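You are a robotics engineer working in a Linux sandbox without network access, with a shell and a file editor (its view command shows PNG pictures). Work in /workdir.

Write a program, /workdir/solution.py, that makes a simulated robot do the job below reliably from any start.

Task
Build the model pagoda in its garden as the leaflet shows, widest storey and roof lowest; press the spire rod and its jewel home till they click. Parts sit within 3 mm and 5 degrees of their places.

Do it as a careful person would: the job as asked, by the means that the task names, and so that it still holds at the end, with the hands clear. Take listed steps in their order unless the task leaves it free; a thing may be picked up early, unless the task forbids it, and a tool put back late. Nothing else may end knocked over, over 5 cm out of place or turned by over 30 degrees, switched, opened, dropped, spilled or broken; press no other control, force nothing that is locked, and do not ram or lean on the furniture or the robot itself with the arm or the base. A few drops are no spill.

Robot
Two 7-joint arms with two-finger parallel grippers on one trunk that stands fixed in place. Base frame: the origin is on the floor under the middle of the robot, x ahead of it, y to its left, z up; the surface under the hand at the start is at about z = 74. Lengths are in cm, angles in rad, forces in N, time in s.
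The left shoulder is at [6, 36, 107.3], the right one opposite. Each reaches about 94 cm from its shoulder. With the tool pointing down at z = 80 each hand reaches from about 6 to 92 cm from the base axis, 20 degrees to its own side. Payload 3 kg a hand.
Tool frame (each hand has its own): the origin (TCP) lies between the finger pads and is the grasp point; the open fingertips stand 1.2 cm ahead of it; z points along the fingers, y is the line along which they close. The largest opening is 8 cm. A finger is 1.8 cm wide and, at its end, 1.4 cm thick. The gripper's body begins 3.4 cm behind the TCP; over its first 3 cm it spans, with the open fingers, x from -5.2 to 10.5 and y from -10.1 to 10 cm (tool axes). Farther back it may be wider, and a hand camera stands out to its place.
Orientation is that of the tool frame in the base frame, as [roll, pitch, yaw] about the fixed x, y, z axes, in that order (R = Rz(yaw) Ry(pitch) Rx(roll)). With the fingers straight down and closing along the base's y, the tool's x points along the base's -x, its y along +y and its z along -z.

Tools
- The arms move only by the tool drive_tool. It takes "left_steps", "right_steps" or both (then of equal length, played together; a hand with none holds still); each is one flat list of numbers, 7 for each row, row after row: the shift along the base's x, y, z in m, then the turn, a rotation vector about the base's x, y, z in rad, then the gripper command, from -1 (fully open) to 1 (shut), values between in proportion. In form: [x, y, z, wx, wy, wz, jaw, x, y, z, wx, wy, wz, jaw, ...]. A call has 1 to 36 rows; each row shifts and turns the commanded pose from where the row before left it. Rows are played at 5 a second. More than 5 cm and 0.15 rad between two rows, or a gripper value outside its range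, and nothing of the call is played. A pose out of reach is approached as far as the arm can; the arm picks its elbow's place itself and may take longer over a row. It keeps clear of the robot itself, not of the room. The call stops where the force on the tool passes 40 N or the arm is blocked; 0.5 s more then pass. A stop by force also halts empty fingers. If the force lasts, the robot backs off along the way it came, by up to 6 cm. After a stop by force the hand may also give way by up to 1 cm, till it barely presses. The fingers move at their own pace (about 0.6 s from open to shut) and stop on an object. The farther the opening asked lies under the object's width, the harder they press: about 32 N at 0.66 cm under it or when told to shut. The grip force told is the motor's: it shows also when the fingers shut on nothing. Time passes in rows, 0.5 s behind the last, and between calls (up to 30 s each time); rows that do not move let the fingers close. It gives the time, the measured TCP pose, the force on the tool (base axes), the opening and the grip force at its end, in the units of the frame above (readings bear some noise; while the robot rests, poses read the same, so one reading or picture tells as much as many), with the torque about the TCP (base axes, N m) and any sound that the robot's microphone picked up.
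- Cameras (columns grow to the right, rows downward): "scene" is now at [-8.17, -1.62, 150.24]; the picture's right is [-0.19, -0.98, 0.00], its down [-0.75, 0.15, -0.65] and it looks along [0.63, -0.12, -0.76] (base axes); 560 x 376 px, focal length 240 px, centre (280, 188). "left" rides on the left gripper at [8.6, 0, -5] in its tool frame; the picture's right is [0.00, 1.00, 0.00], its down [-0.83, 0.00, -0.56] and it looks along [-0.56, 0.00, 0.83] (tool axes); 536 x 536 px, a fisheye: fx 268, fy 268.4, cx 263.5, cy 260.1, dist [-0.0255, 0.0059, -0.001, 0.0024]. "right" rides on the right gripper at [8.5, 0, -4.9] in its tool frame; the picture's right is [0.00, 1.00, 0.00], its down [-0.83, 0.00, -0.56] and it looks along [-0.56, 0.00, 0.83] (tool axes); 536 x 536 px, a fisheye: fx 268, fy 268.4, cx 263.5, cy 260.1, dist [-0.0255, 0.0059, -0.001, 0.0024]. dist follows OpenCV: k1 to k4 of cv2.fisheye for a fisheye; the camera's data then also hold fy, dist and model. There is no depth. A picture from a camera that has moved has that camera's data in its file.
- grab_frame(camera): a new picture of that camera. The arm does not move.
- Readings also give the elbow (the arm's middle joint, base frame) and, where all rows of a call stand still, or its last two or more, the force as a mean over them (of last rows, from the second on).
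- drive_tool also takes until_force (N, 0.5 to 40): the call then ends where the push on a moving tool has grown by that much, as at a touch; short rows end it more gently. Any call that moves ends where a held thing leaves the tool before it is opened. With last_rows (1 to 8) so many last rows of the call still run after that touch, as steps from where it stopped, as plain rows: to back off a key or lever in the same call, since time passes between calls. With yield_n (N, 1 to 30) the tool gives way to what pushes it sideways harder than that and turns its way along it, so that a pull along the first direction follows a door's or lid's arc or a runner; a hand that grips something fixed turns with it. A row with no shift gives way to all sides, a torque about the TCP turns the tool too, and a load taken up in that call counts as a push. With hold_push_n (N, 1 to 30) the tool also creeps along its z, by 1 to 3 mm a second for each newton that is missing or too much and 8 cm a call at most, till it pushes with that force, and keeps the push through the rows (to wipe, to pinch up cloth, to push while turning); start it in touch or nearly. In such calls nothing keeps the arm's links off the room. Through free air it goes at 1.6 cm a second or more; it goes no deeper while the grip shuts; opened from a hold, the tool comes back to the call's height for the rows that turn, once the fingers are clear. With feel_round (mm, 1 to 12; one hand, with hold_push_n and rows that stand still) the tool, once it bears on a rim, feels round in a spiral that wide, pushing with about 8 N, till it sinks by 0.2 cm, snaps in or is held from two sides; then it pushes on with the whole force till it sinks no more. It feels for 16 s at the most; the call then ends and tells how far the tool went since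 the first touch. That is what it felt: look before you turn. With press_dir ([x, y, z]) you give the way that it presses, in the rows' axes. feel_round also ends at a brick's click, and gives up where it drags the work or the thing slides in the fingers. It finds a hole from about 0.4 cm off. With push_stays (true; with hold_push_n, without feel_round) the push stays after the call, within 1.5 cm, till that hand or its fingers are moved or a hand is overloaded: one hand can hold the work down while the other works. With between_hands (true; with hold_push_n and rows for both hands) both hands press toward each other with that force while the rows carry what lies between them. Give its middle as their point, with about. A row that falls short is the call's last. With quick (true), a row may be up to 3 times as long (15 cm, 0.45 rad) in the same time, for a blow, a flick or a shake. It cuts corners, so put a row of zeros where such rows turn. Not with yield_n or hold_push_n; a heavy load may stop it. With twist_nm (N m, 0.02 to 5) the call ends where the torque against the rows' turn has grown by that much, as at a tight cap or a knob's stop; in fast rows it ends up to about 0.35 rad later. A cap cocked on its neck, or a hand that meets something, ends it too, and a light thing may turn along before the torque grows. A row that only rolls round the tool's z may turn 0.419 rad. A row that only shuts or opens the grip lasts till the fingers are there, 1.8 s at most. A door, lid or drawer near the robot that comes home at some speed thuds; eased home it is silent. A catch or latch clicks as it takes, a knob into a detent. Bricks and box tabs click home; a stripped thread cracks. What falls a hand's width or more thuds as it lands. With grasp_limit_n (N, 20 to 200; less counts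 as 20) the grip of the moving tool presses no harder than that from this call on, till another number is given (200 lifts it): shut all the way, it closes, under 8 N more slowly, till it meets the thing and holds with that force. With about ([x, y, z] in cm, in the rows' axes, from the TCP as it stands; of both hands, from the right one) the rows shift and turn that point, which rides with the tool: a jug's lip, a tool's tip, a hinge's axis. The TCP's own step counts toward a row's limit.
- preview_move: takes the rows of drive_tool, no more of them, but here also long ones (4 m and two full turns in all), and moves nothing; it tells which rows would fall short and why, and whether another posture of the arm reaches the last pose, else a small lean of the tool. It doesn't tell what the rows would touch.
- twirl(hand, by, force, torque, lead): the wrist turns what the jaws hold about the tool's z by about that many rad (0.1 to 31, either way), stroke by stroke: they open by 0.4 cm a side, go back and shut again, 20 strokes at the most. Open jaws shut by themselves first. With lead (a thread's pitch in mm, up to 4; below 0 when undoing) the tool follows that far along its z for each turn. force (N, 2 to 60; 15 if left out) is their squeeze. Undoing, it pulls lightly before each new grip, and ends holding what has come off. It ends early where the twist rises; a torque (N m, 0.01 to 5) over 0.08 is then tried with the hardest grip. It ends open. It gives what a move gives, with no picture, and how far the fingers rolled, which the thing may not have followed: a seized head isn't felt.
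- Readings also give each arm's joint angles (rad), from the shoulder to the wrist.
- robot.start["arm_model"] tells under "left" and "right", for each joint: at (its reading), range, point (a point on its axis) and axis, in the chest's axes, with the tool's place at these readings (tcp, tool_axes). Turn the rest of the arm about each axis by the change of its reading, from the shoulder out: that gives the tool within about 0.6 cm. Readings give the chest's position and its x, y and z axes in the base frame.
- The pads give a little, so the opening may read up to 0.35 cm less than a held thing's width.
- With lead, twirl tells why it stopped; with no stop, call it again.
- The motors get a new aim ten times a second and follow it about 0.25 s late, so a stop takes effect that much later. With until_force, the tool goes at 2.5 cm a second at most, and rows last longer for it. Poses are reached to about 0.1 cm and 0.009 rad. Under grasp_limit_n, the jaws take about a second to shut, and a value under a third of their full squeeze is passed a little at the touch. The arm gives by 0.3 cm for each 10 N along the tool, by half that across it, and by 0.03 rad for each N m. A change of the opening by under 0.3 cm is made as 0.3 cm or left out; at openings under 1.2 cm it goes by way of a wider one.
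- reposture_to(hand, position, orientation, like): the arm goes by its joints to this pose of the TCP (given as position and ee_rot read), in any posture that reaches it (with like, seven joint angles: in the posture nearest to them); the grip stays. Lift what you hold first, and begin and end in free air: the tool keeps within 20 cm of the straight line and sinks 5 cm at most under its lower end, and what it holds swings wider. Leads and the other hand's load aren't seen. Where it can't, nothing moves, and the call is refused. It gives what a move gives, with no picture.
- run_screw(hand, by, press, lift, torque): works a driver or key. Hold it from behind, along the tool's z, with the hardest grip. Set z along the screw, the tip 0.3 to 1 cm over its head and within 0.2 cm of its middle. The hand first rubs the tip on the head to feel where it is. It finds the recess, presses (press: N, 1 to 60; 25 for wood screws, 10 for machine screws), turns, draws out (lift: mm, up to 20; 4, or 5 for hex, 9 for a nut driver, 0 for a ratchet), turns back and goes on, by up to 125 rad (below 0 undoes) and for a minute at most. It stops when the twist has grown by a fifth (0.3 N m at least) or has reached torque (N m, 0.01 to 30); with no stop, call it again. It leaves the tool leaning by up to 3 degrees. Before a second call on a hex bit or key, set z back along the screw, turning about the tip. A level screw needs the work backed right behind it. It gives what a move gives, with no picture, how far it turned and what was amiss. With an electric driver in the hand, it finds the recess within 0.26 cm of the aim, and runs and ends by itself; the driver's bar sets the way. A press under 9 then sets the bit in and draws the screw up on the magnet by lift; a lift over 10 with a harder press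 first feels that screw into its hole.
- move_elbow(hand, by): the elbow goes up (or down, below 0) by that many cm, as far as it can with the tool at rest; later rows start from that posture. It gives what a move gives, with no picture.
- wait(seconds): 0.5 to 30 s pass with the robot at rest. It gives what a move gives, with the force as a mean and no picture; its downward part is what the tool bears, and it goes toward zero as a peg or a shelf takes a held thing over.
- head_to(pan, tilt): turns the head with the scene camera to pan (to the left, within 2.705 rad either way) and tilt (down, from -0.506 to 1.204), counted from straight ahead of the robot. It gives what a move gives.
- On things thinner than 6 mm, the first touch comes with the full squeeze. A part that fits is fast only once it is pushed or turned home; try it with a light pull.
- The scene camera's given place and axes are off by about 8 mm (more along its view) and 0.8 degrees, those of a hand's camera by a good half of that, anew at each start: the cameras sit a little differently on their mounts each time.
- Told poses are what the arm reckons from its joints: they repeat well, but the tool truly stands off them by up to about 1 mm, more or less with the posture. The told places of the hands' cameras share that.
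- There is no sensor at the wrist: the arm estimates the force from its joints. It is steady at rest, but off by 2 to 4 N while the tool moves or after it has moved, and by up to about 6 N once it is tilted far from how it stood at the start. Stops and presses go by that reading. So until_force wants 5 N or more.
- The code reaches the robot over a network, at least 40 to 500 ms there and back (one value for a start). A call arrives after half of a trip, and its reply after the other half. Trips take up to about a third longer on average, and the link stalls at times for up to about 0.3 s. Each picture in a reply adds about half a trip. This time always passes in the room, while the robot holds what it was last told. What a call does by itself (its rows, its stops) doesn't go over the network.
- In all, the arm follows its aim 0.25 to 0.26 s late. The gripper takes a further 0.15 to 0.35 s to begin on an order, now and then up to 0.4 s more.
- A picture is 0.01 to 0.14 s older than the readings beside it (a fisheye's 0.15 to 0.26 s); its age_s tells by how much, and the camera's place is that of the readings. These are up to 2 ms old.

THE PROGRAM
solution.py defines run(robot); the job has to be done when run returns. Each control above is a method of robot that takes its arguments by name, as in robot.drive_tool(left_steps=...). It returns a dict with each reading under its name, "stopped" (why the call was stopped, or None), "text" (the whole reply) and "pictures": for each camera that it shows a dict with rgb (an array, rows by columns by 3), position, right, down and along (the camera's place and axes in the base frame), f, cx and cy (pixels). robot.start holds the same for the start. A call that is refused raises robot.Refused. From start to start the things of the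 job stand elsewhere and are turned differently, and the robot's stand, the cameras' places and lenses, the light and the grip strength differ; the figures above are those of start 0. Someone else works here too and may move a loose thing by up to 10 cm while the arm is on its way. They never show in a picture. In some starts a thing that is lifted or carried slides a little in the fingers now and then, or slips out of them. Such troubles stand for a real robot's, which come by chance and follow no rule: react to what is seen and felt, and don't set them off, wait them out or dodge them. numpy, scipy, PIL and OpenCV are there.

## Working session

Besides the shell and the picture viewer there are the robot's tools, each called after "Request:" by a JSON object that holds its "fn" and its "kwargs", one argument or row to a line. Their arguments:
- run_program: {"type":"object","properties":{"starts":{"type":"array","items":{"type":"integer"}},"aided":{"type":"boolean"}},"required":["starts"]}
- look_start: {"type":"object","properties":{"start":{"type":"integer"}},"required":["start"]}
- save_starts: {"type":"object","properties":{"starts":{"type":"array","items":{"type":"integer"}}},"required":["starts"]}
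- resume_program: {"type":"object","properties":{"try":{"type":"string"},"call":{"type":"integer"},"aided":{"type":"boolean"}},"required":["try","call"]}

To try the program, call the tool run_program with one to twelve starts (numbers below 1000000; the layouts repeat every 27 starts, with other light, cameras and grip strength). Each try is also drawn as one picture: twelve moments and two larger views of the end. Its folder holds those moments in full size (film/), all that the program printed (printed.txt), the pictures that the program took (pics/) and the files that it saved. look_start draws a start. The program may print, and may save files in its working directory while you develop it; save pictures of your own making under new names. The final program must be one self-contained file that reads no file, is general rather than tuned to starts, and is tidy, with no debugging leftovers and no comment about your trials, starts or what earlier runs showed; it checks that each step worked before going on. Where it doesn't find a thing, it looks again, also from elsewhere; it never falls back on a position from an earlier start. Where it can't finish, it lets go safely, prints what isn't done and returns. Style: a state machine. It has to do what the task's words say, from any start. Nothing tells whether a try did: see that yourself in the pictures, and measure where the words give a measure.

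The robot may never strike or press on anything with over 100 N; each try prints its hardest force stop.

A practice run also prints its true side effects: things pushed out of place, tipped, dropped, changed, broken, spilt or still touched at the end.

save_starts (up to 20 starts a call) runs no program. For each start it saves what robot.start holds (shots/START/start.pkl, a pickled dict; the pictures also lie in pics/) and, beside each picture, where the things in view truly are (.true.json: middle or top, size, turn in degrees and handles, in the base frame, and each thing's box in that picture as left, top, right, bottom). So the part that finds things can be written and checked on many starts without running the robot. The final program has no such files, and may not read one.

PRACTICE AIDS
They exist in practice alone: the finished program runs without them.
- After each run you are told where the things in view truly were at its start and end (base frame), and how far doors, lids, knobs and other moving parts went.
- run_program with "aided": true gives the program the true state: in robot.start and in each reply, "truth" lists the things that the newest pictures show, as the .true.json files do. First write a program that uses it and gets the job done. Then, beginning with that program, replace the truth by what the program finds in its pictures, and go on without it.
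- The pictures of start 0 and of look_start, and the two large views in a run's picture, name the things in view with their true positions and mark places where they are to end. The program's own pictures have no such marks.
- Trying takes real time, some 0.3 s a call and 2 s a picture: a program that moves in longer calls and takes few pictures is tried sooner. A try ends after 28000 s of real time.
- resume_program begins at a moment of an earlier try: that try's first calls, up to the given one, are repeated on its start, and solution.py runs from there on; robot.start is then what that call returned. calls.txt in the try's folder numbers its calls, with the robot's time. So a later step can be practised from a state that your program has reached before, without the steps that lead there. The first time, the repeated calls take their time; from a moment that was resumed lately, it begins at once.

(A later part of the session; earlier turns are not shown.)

Request:
{"fn": "run_program", "kwargs": {
  "starts": [9,8],
  "aided": true
}}

```text
start 9: the program ran to its end; ended at 782 s after 357 calls; force stops 0; side effects: none; picture: runs/037_start9/film.png
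truly, at the start (base frame, cm): widest pagoda storey middle [64.7, 21.4, 75.1], turned 162.0 degrees; widest pagoda roof middle [59.7, -62.1, 75.4], turned 76.0 degrees; wide pagoda storey middle [62.2, -8.1, 75.1], turned 161.0 degrees; wide pagoda roof middle [68.1, -44.4, 75.4], turned 103.0 degrees; middling pagoda storey middle [40.1, 4.4, 75.1], turned 108.0 degrees; middling pagoda roof middle [42.7, -37.2, 75.4], turned 162.0 degrees; narrow pagoda storey middle [54.2, 20.1, 75.1], turned 3.0 degrees; narrow pagoda roof middle [78.5, -60.8, 75.4], turned 151.0 degrees; narrowest pagoda storey middle [54.0, -7.8, 75.1], turned 90.0 degrees; narrowest pagoda roof middle [77.1, -26.4, 76.0], turned -78.0 degrees; model lantern middle [58.0, 2.4, 76.3], turned 85.0 degrees; model lantern middle [66.6, -0.6, 76.3], turned 149.0 degrees; model tree middle [86.2, -0.7, 78.1], turned -138.0 degrees; model stair middle [86.8, 12.6, 75.0], turned 96.0 degrees; spire dome middle [83.2, -13.9, 74.6], turned 162.0 degrees; ring stack middle [63.0, 10.9, 75.7], turned -22.0 degrees
truly, at the end (base frame, cm): widest pagoda storey middle [64.7, 21.4, 75.1], turned 162.0 degrees; widest pagoda roof middle [37.5, -16.2, 75.4], turned -167.0 degrees; wide pagoda storey middle [62.2, -8.1, 75.1], turned 161.0 degrees; wide pagoda roof middle [68.1, -44.4, 75.4], turned 103.0 degrees; middling pagoda storey middle [39.6, 6.1, 75.1], turned 97.0 degrees; middling pagoda roof middle [42.7, -37.2, 75.4], turned 162.0 degrees; narrow pagoda storey middle [54.2, 20.1, 75.1], turned 3.0 degrees; narrow pagoda roof middle [46.5, -5.7, 75.4], turned -112.0 degrees; narrowest pagoda storey middle [54.0, -7.8, 75.1], turned 90.0 degrees; narrowest pagoda roof middle [39.1, -5.5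, 76.3], turned 154.0 degrees; model lantern middle [58.0, 2.4, 76.3], turned 85.0 degrees; model lantern middle [66.6, -0.6, 76.3], turned 149.0 degrees; model tree middle [86.2, -0.7, 78.1], turned -138.0 degrees; model stair middle [86.8, 12.6, 75.0], turned 96.0 degrees; spire dome middle [83.2, -13.9, 74.6], turned 162.0 degrees; ring stack middle [63.0, 10.9, 75.7], turned -22.0 degrees
Not done: tree, stair, lantern, lantern, widest storey, widest roof, wide storey, wide roof, middling storey, middling roof, narrow storey, narrow roof, narrowest storey, narrowest roof, rod, dome, ring stack, jewel
built 0 tries 000002000002020000 cpu 66 real 900

start 8: the program ran to its end; ended at 1182 s after 419 calls; force stops 0; side effects: none; picture: runs/037_start8/film.png
truly, at the start (base frame, cm): widest pagoda storey middle [82.2, 2.5, 75.1], turned -57.0 degrees; widest pagoda roof middle [61.6, -43.6, 75.4], turned -41.0 degrees; wide pagoda storey middle [41.9, 3.4, 75.1], turned -177.0 degrees; wide pagoda roof middle [77.7, -24.7, 75.4], turned -144.0 degrees; middling pagoda storey middle [40.5, 31.5, 75.1], turned 161.0 degrees; middling pagoda roof middle [44.2, -23.5, 75.4], turned -99.0 degrees; narrow pagoda storey middle [57.1, 15.2, 75.1], turned -113.0 degrees; narrow pagoda roof middle [79.4, -43.3, 75.4], turned 177.0 degrees; narrowest pagoda storey middle [73.3, 1.2, 75.1], turned -65.0 degrees; narrowest pagoda roof middle [75.7, -9.3, 76.0], turned 14.0 degrees; model lantern middle [58.7, 26.1, 76.3], turned 6.0 degrees; model lantern middle [78.8, 38.4, 76.3], turned 132.0 degrees; model tree middle [93.2, 18.2, 78.1], turned 132.0 degrees; model stair middle [56.5, 31.6, 75.0], turned 42.0 degrees; spire dome middle [85.1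, 16.6, 74.6], turned -121.0 degrees; ring stack middle [72.8, 29.8, 77.2], turned -153.0 degrees
truly, at the end (base frame, cm): widest pagoda storey middle [82.2, 2.5, 75.1], turned -57.0 degrees; widest pagoda roof middle [37.7, -7.5, 75.4], turned 136.0 degrees; wide pagoda storey middle [41.1, 9.6, 75.1], turned 162.0 degrees; wide pagoda roof middle [77.7, -24.7, 75.4], turned -144.0 degrees; middling pagoda storey middle [40.5, 31.5, 75.1], turned 161.0 degrees; middling pagoda roof middle [44.2, -23.5, 75.4], turned -99.0 degrees; narrow pagoda storey middle [57.1, 15.2, 75.1], turned -113.0 degrees; narrow pagoda roof middle [45.3, -5.0, 76.2], turned -124.0 degrees; narrowest pagoda storey middle [73.3, 1.2, 75.1], turned -65.0 degrees; narrowest pagoda roof middle [40.3, -0.1, 76.2], turned -16.0 degrees; model lantern middle [58.7, 26.1, 76.3], turned 6.0 degrees; model lantern middle [78.8, 38.4, 76.3], turned 132.0 degrees; model tree middle [93.2, 18.2, 78.1], turned 132.0 degrees; model stair middle [56.5, 31.6, 75.0], turned 42.0 degrees; spire dome middle [85.1, 16.6, 74.6], turned -121.0 degrees; ring stack middle [72.8, 29.8, 77.2], turned -153.0 degrees
Not done: tree, stair, lantern, lantern, widest storey, widest roof, wide storey, wide roof, middling storey, middling roof, narrow storey, narrow roof, narrowest storey, narrowest roof, rod, dome, ring stack, jewel
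built 0 tries 000002000002030000 cpu 237 real 1319
```

```bash
cd /workdir && for s in 9 8; do echo "## $s"; sed -n '4,200p' runs/037_start$s/trace.txt | cut -c1-150 | awk '/travel failed/{c++; if(c>2) next} !/travel failed/{c=0} {print}' | grep -v " lift $\| grasp q" | head -62; done
```

```text
## 9
   [18] travel failed left calls 0 59 -23 87 
[36] t68 cpu5 survey 
   [53] travel failed left calls 0 73 -13 94 
[59] t99 cpu35 choose 
[59] t99 cpu35 approach === VIA widest roof r c0.0 w4.4 t0/0 y75/-0 at 59.6 -61.9 75.4
[68] t148 cpu35 carry open 4.36 F31.9 spin0.00 yaw75
[81] t177 cpu36 carry open 4.84 F31.5 spin0.00 yaw-135
   [84] travel failed left calls 0 46 -62 79 
   [85] travel failed left calls 0 32 12 104 
[86] t189 cpu36 take_back 
   [86] travel failed left calls 0 46 -62 77 
   [87] travel failed left calls 0 48 -62 77 
[91] t200 cpu36 set_down 
   [92] creep ok miss -0.01 0.00 0.06 F 0.2 -2.0 3.4 T 0.17 -0.02 0.17  
[95] t205 cpu36 choose 
   TRUTH [] believed [([38.0, -15.0, 75.4], 180)]
[96] t205 cpu37 approach === VIA widest roof r c0.4 w4.9 t0/0 y180/90 at 38.0 -15.0 75.4
[107] t233 cpu37 hand_over 
[119] t265 cpu38 carry open 4.36 F31.7 spin0.00 yaw-136
   [122] travel failed left calls 0 51 -60 78 
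   [123] travel failed left calls 0 32 12 104 
[124] t277 cpu38 take_back 
   [124] travel failed left calls 0 51 -60 79 
   [125] travel failed left calls 0 50 -60 79 
[129] t288 cpu38 set_down 
   [130] creep ok miss -0.03 -0.07 0.05 F -1.1 -1.1 1.4 T 0.15 0.18 0.10  
[133] t295 cpu38 choose 
   TRUTH [([37.9, -15.1, 75.4], 0)] believed [([37.9, -15.1, 75.4], 0)]
[134] t295 cpu38 approach === VIA narrow roof r c0.0 w2.9 t0/0 y60/-0 at 78.4 -60.6 75.4
[144] t318 cpu39 carry open 2.88 F32.3 spin0.00 yaw60
[157] t347 cpu39 carry open 3.32 F32.2 spin0.00 yaw-135
   [160] travel failed left calls 0 50 -60 79 
   [161] travel failed left calls 0 32 12 104 
[162] t359 cpu39 take_back 
   [162] travel failed left calls 0 50 -60 77 
   [163] travel failed left calls 0 50 -60 77 
[166] t366 cpu39 set_down 
   [168] creep STOP miss 0.00 -0.08 2.22 F 1.3 -3.5 4.9 T 0.07 0.24 -0.12  
[171] t384 cpu40 choose 
   TRUTH [([37.3, -8.3, 75.5], 180)] believed [([37.2, -8.3, 75.4], 180)]
[172] t384 cpu40 approach === VIA narrow roof r c0.2 w3.4 t0/0 y103/103 at 37.2 -8.3 75.4
[181] t406 cpu41 hand_over 
[193] t436 cpu41 carry open 2.88 F31.2 spin0.00 yaw44
   [195] travel failed left calls 0 50 -60 78 
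   [196] travel failed left calls 0 31 12 104 
[197] t446 cpu41 take_back 
   [197] travel failed left calls 0 50 -60 79 
   [198] travel failed left calls 0 50 -60 79 
[201] t453 cpu42 set_down 
   [203] creep STOP miss -0.01 -0.04 1.49 F 0.3 -4.9 3.9 T 0.15 0.29 0.01  
[206] t472 cpu42 choose 
   TRUTH [([45.4, -4.4, 75.4], 0)] believed [([45.4, -4.5, 75.4], 0)]
[207] t472 cpu43 approach === VIA narrowest roof r c0.0 w2.2 t0/0 y-78/-0 at 76.9 -26.3 76.0
[216] t492 cpu43 carry open 2.16 F31.4 spin0.00 yaw12
[228] t518 cpu43 carry open 2.8 F32.0 spin0.00 yaw135
   [231] travel failed left calls 0 51 -57 80 
   [232] travel failed left calls 0 31 13 104 
[233] t534 cpu44 take_back 
   [233] travel failed left calls 0 50 -57 77 
   [234] travel failed left calls 0 50 -57 77 
[237] t540 cpu44 set_down 
   [239] creep STOP miss 0.09 0.03 1.77 F 1.4 -4.2 3.8 T 0.13 0.21 -0.14  
## 8
[68] t125 cpu45 choose 
[68] t125 cpu45 approach === VIA widest roof r c0.1 w4.4 t0/0 y49/135 at 61.5 -43.6 75.4
[78] t177 cpu46 carry open 4.4 F20.5 spin0.00 yaw49
[91] t209 cpu46 carry open 4.86 F21.1 spin0.00 yaw-135
   [93] travel failed left calls 0 48 -45 79 
   [94] travel failed left calls 0 31 12 104 
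[95] t220 cpu46 take_back 
   [95] travel failed left calls 0 48 -45 77 
   [96] travel failed left calls 0 50 -45 77 
[99] t227 cpu46 set_down 
   [101] creep STOP miss 0.05 -0.06 0.42 F 0.1 -2.0 4.1 T 0.17 0.37 0.02  
[104] t246 cpu47 choose 
   TRUTH [([40.3, 0.2, 76.0], 170)] believed []
[105] t246 cpu47 search missing ['widest roof', 'widest storey', 'narrow storey']
   [105] travel failed left calls 0 80 2 86 
   [105] travel failed left calls 0 81 1 86 
   STRAY@130 widest roof 40 0 77 -> 40.4 0.3 75.9 170d q0.76
[139] t343 cpu81 choose 
   TRUTH [([40.3, 0.2, 76.0], 170)] believed [([40.4, 0.3, 75.9], 170)]
[140] t343 cpu81 approach === VIA widest roof r c1.1 w4.9 t7/7 y46/46 at 40.4 0.3 75.9
[150] t369 cpu81 hand_over 
[161] t394 cpu82 carry open 4.4 F21.1 spin0.00 yaw130
   [164] travel failed left calls 0 50 -45 78 
   [165] travel failed left calls 0 32 12 104 
[166] t410 cpu82 take_back 
   [166] travel failed left calls 0 50 -45 79 
   [167] travel failed left calls 0 50 -45 79 
[170] t417 cpu82 set_down 
   [172] creep STOP miss 0.04 -0.04 0.16 F -1.4 -1.5 1.3 T 0.03 0.24 0.07  
[175] t437 cpu83 choose 
   TRUTH [([37.9, -7.3, 75.4], 0)] believed [([38.0, -7.3, 75.4], 0)]
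[176] t437 cpu83 approach === VIA narrow roof r c0.0 w2.9 t0/0 y-3/135 at 79.3 -43.3 75.4
[185] t461 cpu84 carry open 2.88 F21.1 spin0.00 yaw88
[197] t487 cpu84 carry open 3.34 F21.4 spin0.00 yaw134
   [200] travel failed left calls 0 50 -45 79 
   [201] travel failed left calls 0 31 12 104 
[202] t504 cpu84 take_back 
   [202] travel failed left calls 0 50 -45 77 
   [203] travel failed left calls 0 50 -45 77 
[206] t511 cpu84 set_down 
   [208] creep STOP miss 0.01 0.00 1.38 F -2.4 -0.3 1.5 T 0.03 0.29 0.23  
[211] t530 cpu85 choose 
   TRUTH [([42.6, -2.0, 75.5], 178)] believed []
[212] t530 cpu85 search missing ['narrow roof']
[216] t546 cpu86 choose 
   TRUTH [([42.6, -2.0, 75.5], 178)] believed [([42.6, -2.0, 75.4], 180)]
[217] t546 cpu86 approach === VIA narrow roof r c0.0 w3.4 t0/0 y47/137 at 42.6 -2.0 75.4
[227] t576 cpu87 hand_over 
[238] t601 cpu87 carry open 2.88 F21.1 spin0.00 yaw136
   [241] travel failed left calls 0 51 -45 78 
   [242] travel failed left calls 0 32 12 104 
[243] t618 cpu87 take_back 
   [243] travel failed left calls 0 51 -45 79 
   [244] travel failed left calls 0 50 -45 79 
[247] t625 cpu88 set_down 
   [249] creep STOP miss 0.04 -0.04 1.47 F -0.1 -2.3 3.8 T 0.04 0.38 0.03  
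[252] t644 cpu88 choose 
   TRUTH [([45.2, -5.0, 76.3], 16)] believed []
[253] t644 cpu89 approach === VIA narrowest roof r c0.0 w2.2 t0/0 y15/135 at 75.6 -9.2 76.0
[262] t668 cpu89 carry open 2.18 F20.4 spin0.00 yaw15
[274] t695 cpu90 carry open 2.85 F20.6 spin0.00 yaw44
   [277] travel failed left calls 0 50 -45 80 
```

```bash
cd /workdir && for s in 9 8; do echo "## $s"; sed -n '/=== VIA narrowest roof/,$p' runs/037_start$s/trace.txt | cut -c1-150 | grep -v "travel failed\| lift $" | sed -n '5,40p'; done; sed -n '/=== rod/,/take_back/p' runs/036_start61/trace.txt | cut -c1-190 | head -24;  sed -n '/=== dome/,/recover/p' runs/036_start57/trace.txt | cut -c1-190 | head
```

```text
## 9
[233] t534 cpu44 take_back 
[237] t540 cpu44 set_down 
   [239] creep STOP miss 0.09 0.03 1.77 F 1.4 -4.2 3.8 T 0.13 0.21 -0.14  
[242] t559 cpu44 choose 
   TRUTH [([40.5, -0.4, 76.1], 176)] believed []
[243] t559 cpu44 search missing ['narrowest roof', 'tree']
[321] t694 cpu63 choose 
   TRUTH [([40.5, -0.4, 76.1], 176)] believed [([40.5, -0.3, 76.0], 179)]
[322] t694 cpu64 approach === VIA narrowest roof r c0.1 w2.9 t1/1 y-25/-25 at 40.5 -0.3 76.0
[325] t701 cpu64 grasp q0.41 at 40.45 -0.29 76.04
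[329] t710 cpu64 hand_over 
[340] t735 cpu65 carry open 2.16 F32.0 spin0.00 yaw-137
[345] t751 cpu65 take_back 
[349] t757 cpu65 set_down 
   [351] creep STOP miss 0.03 0.02 1.67 F 0.3 -3.8 2.1 T -0.15 0.19 -0.06  
[354] t776 cpu66 choose 
   TRUTH [([39.1, -5.5, 76.3], 11)] believed []
[355] t776 cpu66 finish 
## 8
[279] t711 cpu90 take_back 
[283] t718 cpu90 set_down 
   [285] creep STOP miss 0.03 -0.07 1.69 F 0.6 0.7 3.4 T 0.22 0.33 -0.25  
[288] t738 cpu91 choose 
   TRUTH [([40.3, -0.1, 76.2], 171)] believed []
[289] t738 cpu91 search missing ['narrow roof', 'narrowest roof']
   STRAY@306 narrow roof 40 -0 78 -> 40.0 -0.4 76.7 169d q0.52
   STRAY@318 narrow roof 40 -0 78 -> 40.5 -0.1 77.0 167d q0.50
[415] t1174 cpu237 choose 
   TRUTH [([40.3, -0.1, 76.2], 171)] believed []
[416] t1174 cpu237 finish 
[562] t1019 cpu181 approach === rod l c0.3 w0.6 t8/8 y157/-180 at 78.4 0.7 77.8
[568] t1034 cpu181 grasp q0.78 at 78.49 0.68 77.79
[571] t1040 cpu181 lift 
[572] t1042 cpu181 carry open 0.6 F37.3 spin0.00 yaw7
[574] t1048 cpu181 watch 
[576] t1054 cpu182 align observer az-90 rise22 d29 t34
   [578] joint -0.00 0.15 2.43 / 1.3 1.4 0.0 grip -0.14 0.10 0.03 / 1.2 1.5 -0.0 q0.64 base q0.82 drift 0.01 0.01 -0.00 garden 59.83 -15.00 73.94
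[582] t1063 cpu186 align 
   [584] joint 0.04 0.01 1.15 / -0.2 -1.6 0.0 grip -0.10 0.17 -0.35 / 1.0 -0.1 -0.0 q0.63 base q0.79 drift 0.00 0.01 -0.00 garden 59.75 -14.96 73.95
[588] t1071 cpu189 align 
   [590] joint -0.01 -0.00 1.13 / 0.5 -0.5 0.0 grip -0.09 0.21 -0.75 / 1.3 -0.6 -0.0 q0.58 base q0.81 drift -0.00 -0.01 0.01 garden 59.75 -14.97 73.93
[594] t1079 cpu193 align 
   [596] joint -0.03 -0.07 1.15 / -0.1 -0.5 -0.0 grip -0.08 0.16 -1.11 / 1.1 -1.0 0.0 q0.55 base q0.84 drift -0.01 -0.00 -0.01 garden 59.79 -14.98 73.94
[597] t1084 cpu197 align 
   [599] joint -0.02 -0.01 1.13 / -0.3 0.3 0.0 grip -0.07 0.15 -1.48 / 0.9 -0.8 0.0 q0.54 base q0.81 drift 0.01 -0.00 -0.00 garden 59.81 -14.98 73.94
[603] t1092 cpu201 align 
   [605] joint -0.02 0.01 1.13 / -0.1 0.4 -0.0 grip -0.13 0.14 -1.83 / 0.7 -0.4 -0.0 q0.54 base q0.84 drift -0.00 0.00 -0.01 garden 59.79 -14.98 73.95
[609] t1101 cpu205 align 
[611] t1101 cpu209 take_back 
[632] t1140 cpu219 approach === rod l c0.4 w0.6 t1/30 y-46/180 at 77.5 1.9 77.8
[635] t1150 cpu219 grasp q0.51 at 77.36 1.67 77.82
[638] t1157 cpu219 lift 
[639] t1159 cpu219 carry open 0.6 F36.6 spin0.00 yaw125
   [640] travel failed left calls 1 62 -15 101 
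[632] t1147 cpu225 approach === dome r c2.3 w2.1 t0/0 y30/179 at 53.0 -3.3 74.6
[636] t1159 cpu226 grasp q0.89 at 53.09 -3.31 74.59
   [638] creep STOP miss 0.02 0.00 -0.07 F -1.9 -0.6 1.3 T -0.07 -0.12 0.17  
[638] t1163 cpu226 recover 
[641] t1167 cpu229 approach === dome r c3.0 w2.1 t0/0 y-150/-1 at 53.1 -3.3 74.6
[645] t1179 cpu229 grasp q0.84 at 53.08 -3.34 74.60
[648] t1185 cpu229 lift 
[649] t1187 cpu229 carry open 1.94 F37.2 spin0.00 yaw0
[652] t1198 cpu230 watch 
[654] t1206 cpu230 align observer az90 rise-0 d26 t56
```

```bash
cd /workdir && python3 -c "
import cv2,numpy as np
ims=[cv2.imread(f'runs/036_start61/j_{n}.png') for n in (578,584,590,605)]
cv2.imwrite('v/a.png',np.vstack([np.hstack(ims[:2]),np.hstack(ims[2:])]))"
```

```text
(no output)
```

View /workdir/v/a.png

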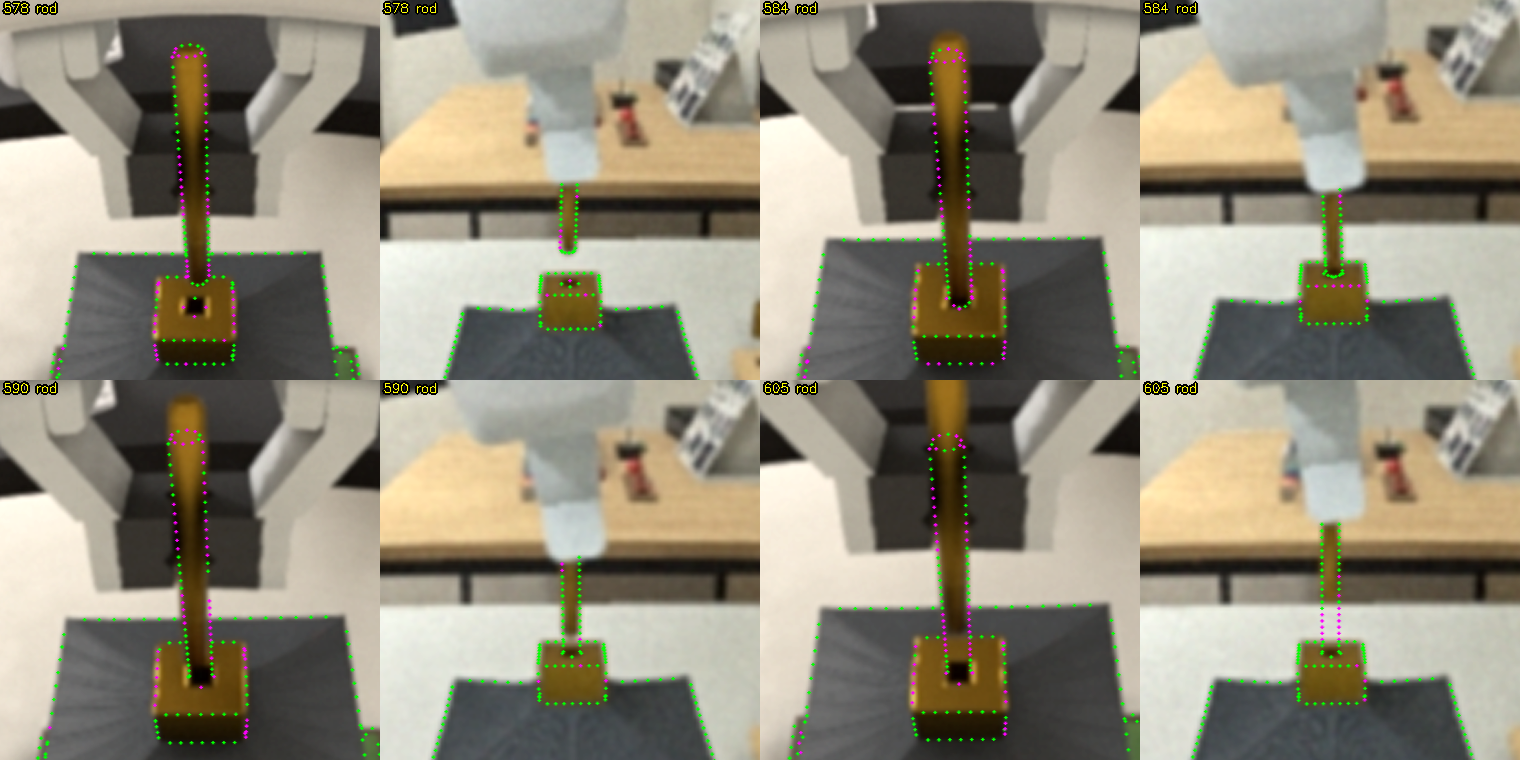

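```bash
cd /workdir && ls && wc -l src/* && cat solution.py && cat build.sh
```

```text
__pycache__
brief.py
brief2.py
build.sh
cal0.pkl
cal1.pkl
dbg.py
dev.py
devhooks.py
devrun.py
ed.py
exp1.py
explore1.py
f1.py
f2.py
f3.py
f4.py
f5.py
f6.py
f7.py
fitdev.py
flip_test.py
garden27.pkl
js.py
k1.py
kin.py
old
pics
rec.py
replay.py
runs
shots
sol.py
solution.py
src
src_021
src_023
src_032
src_035
start0
stats.py
stress.py
truth27.pkl
v
vlib.py
   129 src/1_geometry.py
   358 src/2_shapes.py
   306 src/3_vision.py
   294 src/4_arms.py
   391 src/5_scene.py
   303 src/6_plans.py
   102 src/7_fitting.py
   467 src/8_states.py
  2350 total
import sys; sys.path.insert(0,'/workdir')
import flip_test,sol
def run(robot): flip_test.main(robot,[sol.ROOFS[0],sol.ROOFS[3],sol.ROOFS[4]])
#!/bin/bash
cd /workdir; cat src/[0-9]_*.py > sol.py
```

```bash
cd /workdir && cat src/8_states*
```

```text
# ---------------------------------------------------------------- the job

# Yaw, rise and tilt in degrees of the views round the garden, for the right arm; the left one's are mirrored.
CALIBRATION_VIEWS = [(0, 50, 0), (-55, 68, -15), (90, 35, 25), (172, 58, -5), (50, 70, -20)]
# Where to try next, in x and y, when a part meets the rim of its slot.
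PECKS = [(0, 0), (0, 0), (1, 0), (-1, 0), (0, 1), (0, -1), (0.9, 0.9), (-0.9, -0.9), (0.9, -0.9), (-0.9, 0.9)]
# With the tree, the turn of whose peg is hard to see, turns in degrees are tried instead.
TREE_PECKS = [0, 3, -3, 6, -6, 1.5, -1.5, 9, -9, 0]
MOST_TRIES = 8
FAR, NEAR = 1.2, 0.35       # heights over a slot's mouth at which the load is measured


class Job:
    """The state machine. Each state is a method that returns the next one."""

    def __init__(self, robot):
        self.rig = Rig(robot)
        self.scene = self.slot = self.transfer = self.origin = None
        self.slots, self.views = [], []
        self.searches = self.pecks = self.looks = 0

    # ---- helpers

    @property
    def arm(self):
        return self.transfer.arm

    def obstacles(self):
        return self.scene.spheres() if self.scene else np.zeros((0, 4))

    def park(self, arm):
        parked = length(arm.pose[:3, 3] - arm.park[:3, 3]) < 2 or self.rig.travel(arm, arm.park, self.obstacles())
        if parked and arm.twist > 0.25:
            self.rig.untwist(arm)
        return parked

    def reach(self, arm, pose):
        """Takes an empty hand to a pose, by way of its parking place if the arm has become twisted."""
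        if arm.twist > 1.1:
            self.park(arm)
        return self.rig.travel(arm, pose, self.obstacles())

    def make_way(self, arm):
        """Parks the other arm, if need be after this one."""
        other = self.rig.other(arm)
        return self.park(other) or not arm.load and self.park(arm) and self.park(other)

    def bring(self, pose):
        """Takes the loaded hand to a pose; tells whether it got there."""
        arm = self.arm
        arrived = arm.holding and self.make_way(arm) and self.rig.travel(arm, pose, self.obstacles())
        if not arrived:
            self.rig.set_jaws(arm, arm.asked)
        return arrived

    def look_from(self, arm, poses, most=None):
        """Views from those of the poses that the arm can get to."""
        self.make_way(arm)
        arm.asked = OPEN
        views = (self.rig.look(arm) for pose in poses if self.reach(arm, pose))
        return list(islice(views, most))

    def look_at(self, point, distance, yaw):
        """A view of a point, along about this yaw."""
        for arm in sorted(self.rig.arms, key=lambda arm: -arm.sign * (point[1] - self.scene.middle[1])):
            poses = [vantage(point, yaw + turn * DEGREE, 58 * DEGREE, distance * far, 0)
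                     for far in (1, 1.3) for turn in (0, 50, -50, 110, -110, 180)]
            if views := self.look_from(arm, poses, 1):
                return views
        return []

    def examine(self, kind, spot, yaw):
        """Looks from three sides at a spot where a missing thing may be."""
        views = [view for turn in (0, 1.2, -1.2) for view in self.look_at(spot, 21, yaw + turn)]
        self.scene.update(views)
        if kind in self.scene.missing():
            self.scene.discover_stray(kind, spot, views)

    def look_both(self):
        return [self.rig.look(self.arm), self.rig.look(self.rig.other(self.arm))]

    def rise(self, height):
        self.rig.drive(self.arm, straight(self.arm.aim, lifted(height) @ self.arm.pose, 1))

    def let_go(self):
        """Opens the fingers and draws the hand up."""
        arm = self.arm
        if arm.load:
            arm.load.held, arm.load = False, None
        self.rig.set_jaws(arm, self.transfer.width + SPARE_OPENING)
        self.rise(HOVER)

    def has_room(self, tool):
        spheres = self.scene.spheres([self.transfer.body])
        return crowding(self.arm, tool, self.arm.joints, self.transfer.width, spheres, -0.15) < np.inf

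    def peck(self):
        """How far beside its measured place this go tries the load."""
        if self.slot.kind is TREE:
            return yawed(TREE_PECKS[self.pecks] * DEGREE)
        step = 0.1 if self.slot.kind is STAIR or not self.slot.kind.fold else 0.14
        return frame(step * np.array([*PECKS[self.pecks], 0]))

    def over_slot(self, height, offset=np.eye(4)):
        """The tool pose that holds the load this high over its seat."""
        seat, load = self.slot.pose, self.arm.load
        twist = wrapped(yaw_of(inverse(seat) @ self.scene.garden.pose), QUARTER)
        seat = seat @ yawed(np.clip(twist, -0.004, 0.004))
        return alike(load.kind, seat, load.pose) @ lifted(height) @ offset @ inverse(self.arm.grip)

    def gap(self):
        """How far the load still is over its seat."""
        return (inverse(self.slot.pose) @ self.arm.load.pose)[2, 3]

    def push(self, height, force, stride=0.15):
        """Lowers the load along its slot's axis to this height over its seat, or till it meets this force."""
        goal = frame(self.slot.pose[:3, 2] * (height - self.gap())) @ self.arm.pose
        return self.rig.creep(self.arm, goal, stride, force)

    def retry(self, failed_tool=None):
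        if failed_tool is not None:
            self.arm.shunned.append(failed_tool)
        self.slot.tries += 1
        return self.choose

    # ---- states: getting to know the table

    def find_garden(self):
        for arm in self.rig.arms:
            for pose in [arm.pose] + [pointing((50, y * arm.sign, TABLE + 28)) for y in (0, 25, 50)]:
                for view in self.look_from(arm, [pose]):
                    if garden := spot_garden(view):
                        self.scene = Scene(garden)
                        return self.calibrate
        return self.finish

    def calibrate(self):
        """Looks at the garden from all sides to learn how each camera sits on its hand."""
        garden = self.scene.garden
        for arm in self.rig.arms[::-1]:
            centre = garden.middle + (0, 2 * arm.sign, 0)
            views = self.look_from(arm, [vantage(centre, -arm.sign * yaw * DEGREE, rise * DEGREE, 22, tilt * DEGREE)
                                         for yaw, rise, tilt in CALIBRATION_VIEWS])
            sightings = [(view, seen) for view in views if (seen := spot_garden(view))]
            if len(sightings) > 1:
                calibrate(arm, garden, sightings)
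            self.views += views
        self.slots = leaflet_steps(garden)
        return self.survey

    def survey(self):
        for arm in self.rig.arms:
            y = self.scene.middle[1] + arm.sign * np.array([13, 13, 39, 39])
            self.views += self.look_from(arm, [pointing((*spot, TABLE + 20)) for spot in zip((45, 73, 73, 45), y)])
        self.scene.bodies += filter(None, [spot_leaflet(self.views, self.scene.garden)])
        self.scene.discover(self.views)
        self.views = []
        return self.choose

    def search(self):
        """Looks again for what is missing: closely at doubtful things, then all over the table from a new side."""
        scene, yaw = self.scene, self.searches * 2.0
        self.searches += 1
        for body in scene.doubtful():
            if body in scene.doubtful():
                views = self.look_at(body.middle, 19, yaw) + self.look_at(body.middle, 19, yaw + 1.2)
                scene.forget(body)
                scene.discover(views, 30)
        last_seen = self.arm.pose[:3, 3] * (1, 1, 0) + (0, 0, TABLE) if self.transfer else scene.garden.middle
        spots = [np.array([x, scene.middle[1] + y, TABLE]) for x in (40, 60, 80) for y in (-44, -22, 0, 22, 44)]
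        views, examined = [], []
        for spot in [last_seen] + sorted(spots, key=lambda spot: length(spot - last_seen)):
            if not scene.missing():
                break
            views = views[-2:] + self.look_at(spot, 25, yaw)
            scene.review(views[-1:])
            scene.discover(views, 35)
            for kind in scene.missing():
                for clue in scene.clues_to(kind, views[-1:])[:2]:
                    if kind in scene.missing() and all(length(clue.spot - other) > 4 for other in examined):
                        examined.append(clue.spot)
                        self.examine(kind, clue.spot, yaw)
        self.slot.tries += 2 * (self.slot.kind in scene.missing())
        return self.choose

    # ---- states: taking a part

    def choose(self):
        """Plans the next transfer."""
        slots = [slot for slot in self.slots if not slot.body]
        if not slots:
            return self.inspect
        if slots[0].tries >= MOST_TRIES:
            return self.finish
        self.slot, missing = slots[0], self.scene.missing()
        loose = [body for body in self.scene.all_of(self.slot.kind) if not body.built]
        if not loose or missing and not self.searches:
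            return self.search
        planner = Planner(self.rig.arms, self.scene.bodies)
        transfer = not slots[-1].foreseen and planner.foresee(slots) or planner.plan(self.slot)
        if not transfer:
            self.scene.forget(loose[0])
            self.slot.tries += 2
            return self.search
        self.transfer = transfer
        return self.approach

    def approach(self):
        """Goes over the part and looks whether it still lies as planned."""
        arm, body, hold = self.arm, self.transfer.body, self.transfer.hold
        planned = body.pose @ hold
        self.make_way(arm)
        arm.asked = min(self.transfer.width + SPARE_OPENING, OPEN)
        if not self.reach(arm, lifted(HOVER) @ planned):
            return self.retry(planned)
        self.scene.update([self.rig.look(arm)])
        tool = body.pose @ hold
        moved = length(tool[:3, 3] - planned[:3, 3]) > 0.8 or length(turn_between(tool, planned)) > 0.2
        return self.grasp if body in self.scene.bodies and not moved and self.has_room(tool) else self.retry()

    def grasp(self):
        """Comes down on the part and shuts the fingers."""
        arm, transfer = self.arm, self.transfer
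        body, tool = transfer.body, transfer.body.pose @ transfer.hold
        self.origin = body.pose
        self.scene.handled.add(body.kind)
        self.rig.drive(arm, straight(arm.aim, lifted(HOVER) @ tool, 1))
        if self.rig.creep(arm, tool):
            self.rig.set_jaws(arm, 0, grasp_limit_n=20 if body.kind is TREE else 200)
            if (transfer.width - 0.4 if transfer.slot else 0.3) < arm.opening < transfer.width + 0.25:
                return self.lift
        arm.shunned.append(tool)
        return self.recover

    def lift(self):
        """Raises the part; the tree's peg shows best now, against the table."""
        arm, body = self.arm, self.transfer.body
        arm.take(body, self.transfer.hold)
        self.pecks, self.looks, self.rig.clicked = 0, 0, False
        if body.kind is TREE:
            # Fingers that go on closing would squeeze the cone out, should it slide.
            self.rig.set_jaws(arm, max(arm.opening - 0.35, 0))
        self.rise(HOVER)
        if body.kind is TREE and arm.holding and self.transfer.slot:
            measure_load(arm, [self.rig.look(arm)], self.scene.bodies)
        return self.hand_over if body.upturned else self.carry

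    def hand_over(self):
        """Offers an upside-down load to the other hand, which takes it by its top and so has it upright."""
        rig, giver, taker = self.rig, self.arm, self.rig.other(self.arm)
        body, width, back = giver.load, giver.load.kind.widths[0], lifted(-2 * HOVER)
        offer, hold = meeting(giver, taker)
        taker.asked = width + SPARE_OPENING
        if not (hold is not None and self.bring(offer)
                and rig.travel(taker, body.pose @ hold @ back, np.vstack([self.obstacles(), body.spheres()]))
                and measure_load(giver, self.look_both()[::-1], self.scene.bodies)):
            return self.carry
        rig.drive(taker, straight(taker.aim, body.pose @ hold @ lifted(-2.5), 1))
        if rig.creep(taker, body.pose @ hold):
            rig.set_jaws(taker, 0, grasp_limit_n=200)
        if abs(taker.opening - width) < 0.4:
            giver.load = None
            taker.take(body, hold)
            self.origin = pointing((*self.transfer.target[:2, 3], TABLE + hold[2, 3])) @ taker.grip
            self.transfer = replace(self.transfer, arm=taker, hold=hold, width=width, target=self.origin)
        empty = rig.other(self.arm)
        rig.set_jaws(empty, max(empty.opening, width) + SPARE_OPENING)
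        rig.drive(empty, straight(empty.aim, empty.pose @ back, 1))
        return self.carry

    def recover(self):
        """The hand has missed or lost its part: looks for it afresh, in its slot first if that is near."""
        slot = self.arm.load and self.transfer.slot
        self.let_go()
        if slot and length((slot.pose - self.arm.pose)[:2, 3]) < 7:
            return self.verify
        self.scene.forget(self.transfer.body)
        self.scene.update([self.rig.look(self.arm)])
        return self.retry()

    def carry(self):
        arm, slot = self.arm, self.transfer.slot
        goal = self.transfer.target @ inverse(arm.grip)
        height = slot.depth - slot.drop + FAR if slot else FAR
        nearer = frame((*12 * unit(arm.points[0, :2] - arm.pose[:2, 3]), 6)) @ arm.pose
        arrived = self.bring(lifted(height) @ goal) or self.bring(nearer) and self.bring(lifted(height) @ goal)
        if not arm.holding:
            return self.recover
        if not arrived:
            arm.shunned.append(goal)
            return self.take_back
        return self.watch if slot else self.set_down

    def take_back(self):
        """Brings a load that can't be placed back to where it came from, or else to a free spot."""
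        arm, tool = self.arm, self.origin @ self.transfer.hold
        self.slot.tries += 1
        tool = turned_about(tool[:3, 3], turn_onto((tool @ arm.grip)[:3, 2], self.origin[:3, 2])) @ tool
        for spot in [tool[:2, 3], *Planner(self.rig.arms, self.scene.bodies).free_spots(arm.load, tool[:3, 3])]:
            if self.bring(frame((*spot - tool[:2, 3], 2)) @ tool):
                break
        return self.set_down if arm.holding else self.recover

    def set_down(self):
        """Lowers the load till it touches, and looks how it has come to rest."""
        arm = self.arm
        lowest = placed(arm.load.pose, arm.load.shape.corners)[:, 2].min()
        fingers = box_gap(arm.pose[None], finger_boxes(self.transfer.width + SPARE_OPENING), np.zeros((0, 4)))[0]
        self.rig.creep(arm, lifted(max(TABLE - 0.15 - lowest, 0.05 - fingers)) @ arm.pose, 0.25, 6)
        self.let_go()
        self.slot.tries += 0.25
        self.scene.update([self.rig.look(arm)])
        return self.choose

    # ---- states: fitting it

    def watch(self):
        """Brings the other hand's camera beside the slot."""
        arm, slot = self.arm, self.slot
        observer = self.rig.other(arm)
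        hand = np.vstack([arm.spheres(), arm.load.spheres()])
        stroke = [hand + (0, 0, height - FAR, 0) for height in (slot.drop - slot.depth, FAR, HOVER)]
        observer.asked = OPEN
        for pose in islice(lookouts(observer, arm, slot, self.scene.bodies, np.vstack([self.obstacles(), *stroke])), 40):
            if self.rig.travel(observer, pose, np.vstack([self.obstacles(), arm.load.spheres()])):
                break
        return self.align

    def align(self):
        """Measures the load against its slot, and steers it till it hangs just over the mouth."""
        arm, slot, scene = self.arm, self.slot, self.scene
        views, expected = self.look_both(), slot.pose
        self.looks += 1
        if not arm.holding:
            return self.recover
        if not scene.locate_model(views) or not measure_load(arm, views, scene.bodies) or self.looks > 6:
            return self.take_back
        if length(slot.pose[:3, 3] - expected[:3, 3]) > 1:
            self.transfer.target = alike(slot.kind, slot.target, arm.load.pose)
            return self.carry
        measure_joint(arm, scene, views)
        if not self.has_room(self.over_slot(slot.drop)):
            return self.take_back
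        goal = self.over_slot(slot.depth + NEAR)
        miss = inverse(goal @ arm.grip) @ arm.load.pose
        if length(miss[:3, 3]) < 0.25 and length(turn_between(goal, arm.pose)) < 3 * DEGREE:
            return self.tip_in if slot.kind is STAIR else self.insert
        self.rig.steer(arm, goal)
        return self.align

    def insert(self):
        """Pushes the load home; after each stop it goes on from where the chamfers have led it."""
        slot = self.slot
        self.rig.steer(self.arm, self.over_slot(slot.depth + 0.2, self.peck()))
        for force in 8, 12, 16:
            before = self.gap()
            if self.push(slot.drop - 0.15, force) or not slot.drop + 0.25 < self.gap() < before - 0.04:
                break
        if self.gap() > slot.depth - 0.35:
            return self.back_off
        return self.press if slot.snaps else self.release

    def tip_in(self):
        """Leads a part without chamfers in by one corner, and stands it up against the socket's walls."""
        arm, depth = self.arm, self.slot.depth
        seat = self.over_slot(0, self.peck()) @ arm.grip

        def tool(x, y, z, tip):
            tipped = turned_about((-1.1, 1.49, 0.2), tip * np.array([-8, -12, 0]) * DEGREE)
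            return seat @ frame((x, y, depth + z)) @ tipped @ inverse(arm.grip)

        self.rig.steer(arm, tool(0.25, -0.25, 0.3, 1))
        way = (0.25, -0.25, -0.2, 1), (-0.1, 0.07, -0.2, 1), (-0.15, 0.07, -0.2, 0), (-0.13, 0.04, -depth - 0.15, 0)
        for waypoint in way:
            if not self.rig.creep(arm, tool(*waypoint), 0.15, 10):
                break
        if 0.25 < self.gap() < depth - 0.1:
            self.push(-0.15, 16)
        return self.release if self.gap() < depth - 0.35 else self.back_off

    def back_off(self):
        """Lifts the load off the rim for another go."""
        self.rise(self.slot.depth + NEAR - min(self.gap(), self.slot.depth))
        self.pecks, self.looks = self.pecks + 1, 0
        return self.align if self.pecks < len(PECKS) else self.take_back

    def press(self):
        """Presses harder and harder till the part clicks, then follows it right home."""
        for force in 14, 20, 26, 32:
            if not self.rig.clicked:
                self.push(-1.2, force, 0.1)
        self.push(-0.6, 12, 0.1)
        return self.release

    def release(self):
        """Takes up the play in the pagoda's joints so that the load stands on its axis, and lets go."""
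        arm, slot = self.arm, self.slot
        aside = (slot.place - arm.load.pose)[:2, 3] * (slot.base.base is not None)
        self.rig.steer(arm, frame((*aside.clip(-0.35, 0.35), 0)) @ arm.pose)
        self.let_go()
        return self.press_top if slot.snaps and not self.rig.clicked else self.verify

    def press_top(self):
        """Presses a part that the grip could not bring home with a fingertip on its top."""
        arm, slot = self.arm, self.slot
        top = placed(slot.pose, (0, 0, slot.kind.shape.high[2]))
        self.rig.set_jaws(arm, 0)
        self.make_way(arm)
        for yaw in 0, 0.8, -0.8, 1.6, -1.6:
            tool = pointing(top, yaw) @ frame((0, 0.65, -1.2))
            if self.rig.travel(arm, lifted(2) @ tool, np.vstack([self.obstacles(), self.transfer.body.spheres()])):
                for force in 14, 22, 30:
                    if not self.rig.clicked:
                        self.rig.creep(arm, lifted(-1.2) @ tool, 0.1, force)
                self.rise(HOVER)
                break
        self.rig.set_jaws(arm, OPEN)
        return self.verify

    def verify(self):
        """Looks whether the part sits in its slot."""
        slot, scene, body = self.slot, self.scene, self.transfer.body

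        def seated(views):
            miss = measure_seating(body, slot, scene, views)[:3, 3]
            if slot.snaps:
                return self.rig.clicked
            return body.quality > 0.4 and length(miss[:2]) < 0.3 and miss[2] < slot.drop + 0.3

        done = seated(self.look_both())
        self.park(self.rig.other(self.arm))
        done = done or seated(self.look_at(body.middle, 20, 0.7) + self.look_at(body.middle, 20, -0.7))
        scene.forget(body)
        scene.bodies += [body] * bool(done or body.quality > PLAUSIBLE)
        if not done:
            return self.retry()
        body.pose, body.built, slot.body = alike(body.kind, slot.pose, body.pose), True, body
        return self.choose

    def inspect(self):
        """Looks whether the tree and the lanterns have kept their places while the pagoda went up."""
        scene, (tree, stair, *lanterns) = self.scene, self.slots[:4]
        views = [view for slot, yaw in [(tree, -0.7), (tree, -1.8), (stair, -0.6), (stair, 0.6)]
                 for view in self.look_at(slot.body.middle, 21, yaw)]
        scene.register(views)
        for slot in tree, *lanterns:
            if knocked := knocked_out(slot, views, scene.bodies):
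                scene.forget(slot.body)
                scene.bodies += [knocked] * bool(knocked.quality > CONVINCING)
                slot.body, slot.tries = None, slot.tries + 2
        return self.finish if all(slot.body for slot in self.slots) else self.choose

    def finish(self):
        """Takes the hands away and tells what isn't done."""
        for arm in self.rig.arms * 2:
            self.park(arm)
        undone = [slot.kind.name for slot in self.slots if not slot.body] if self.slots else ["garden not found"]
        if undone:
            print("Not done:", ", ".join(undone))
        return None


def run(robot):
    job = Job(robot)
    state = job.find_garden
    while state:
        state = state()
```

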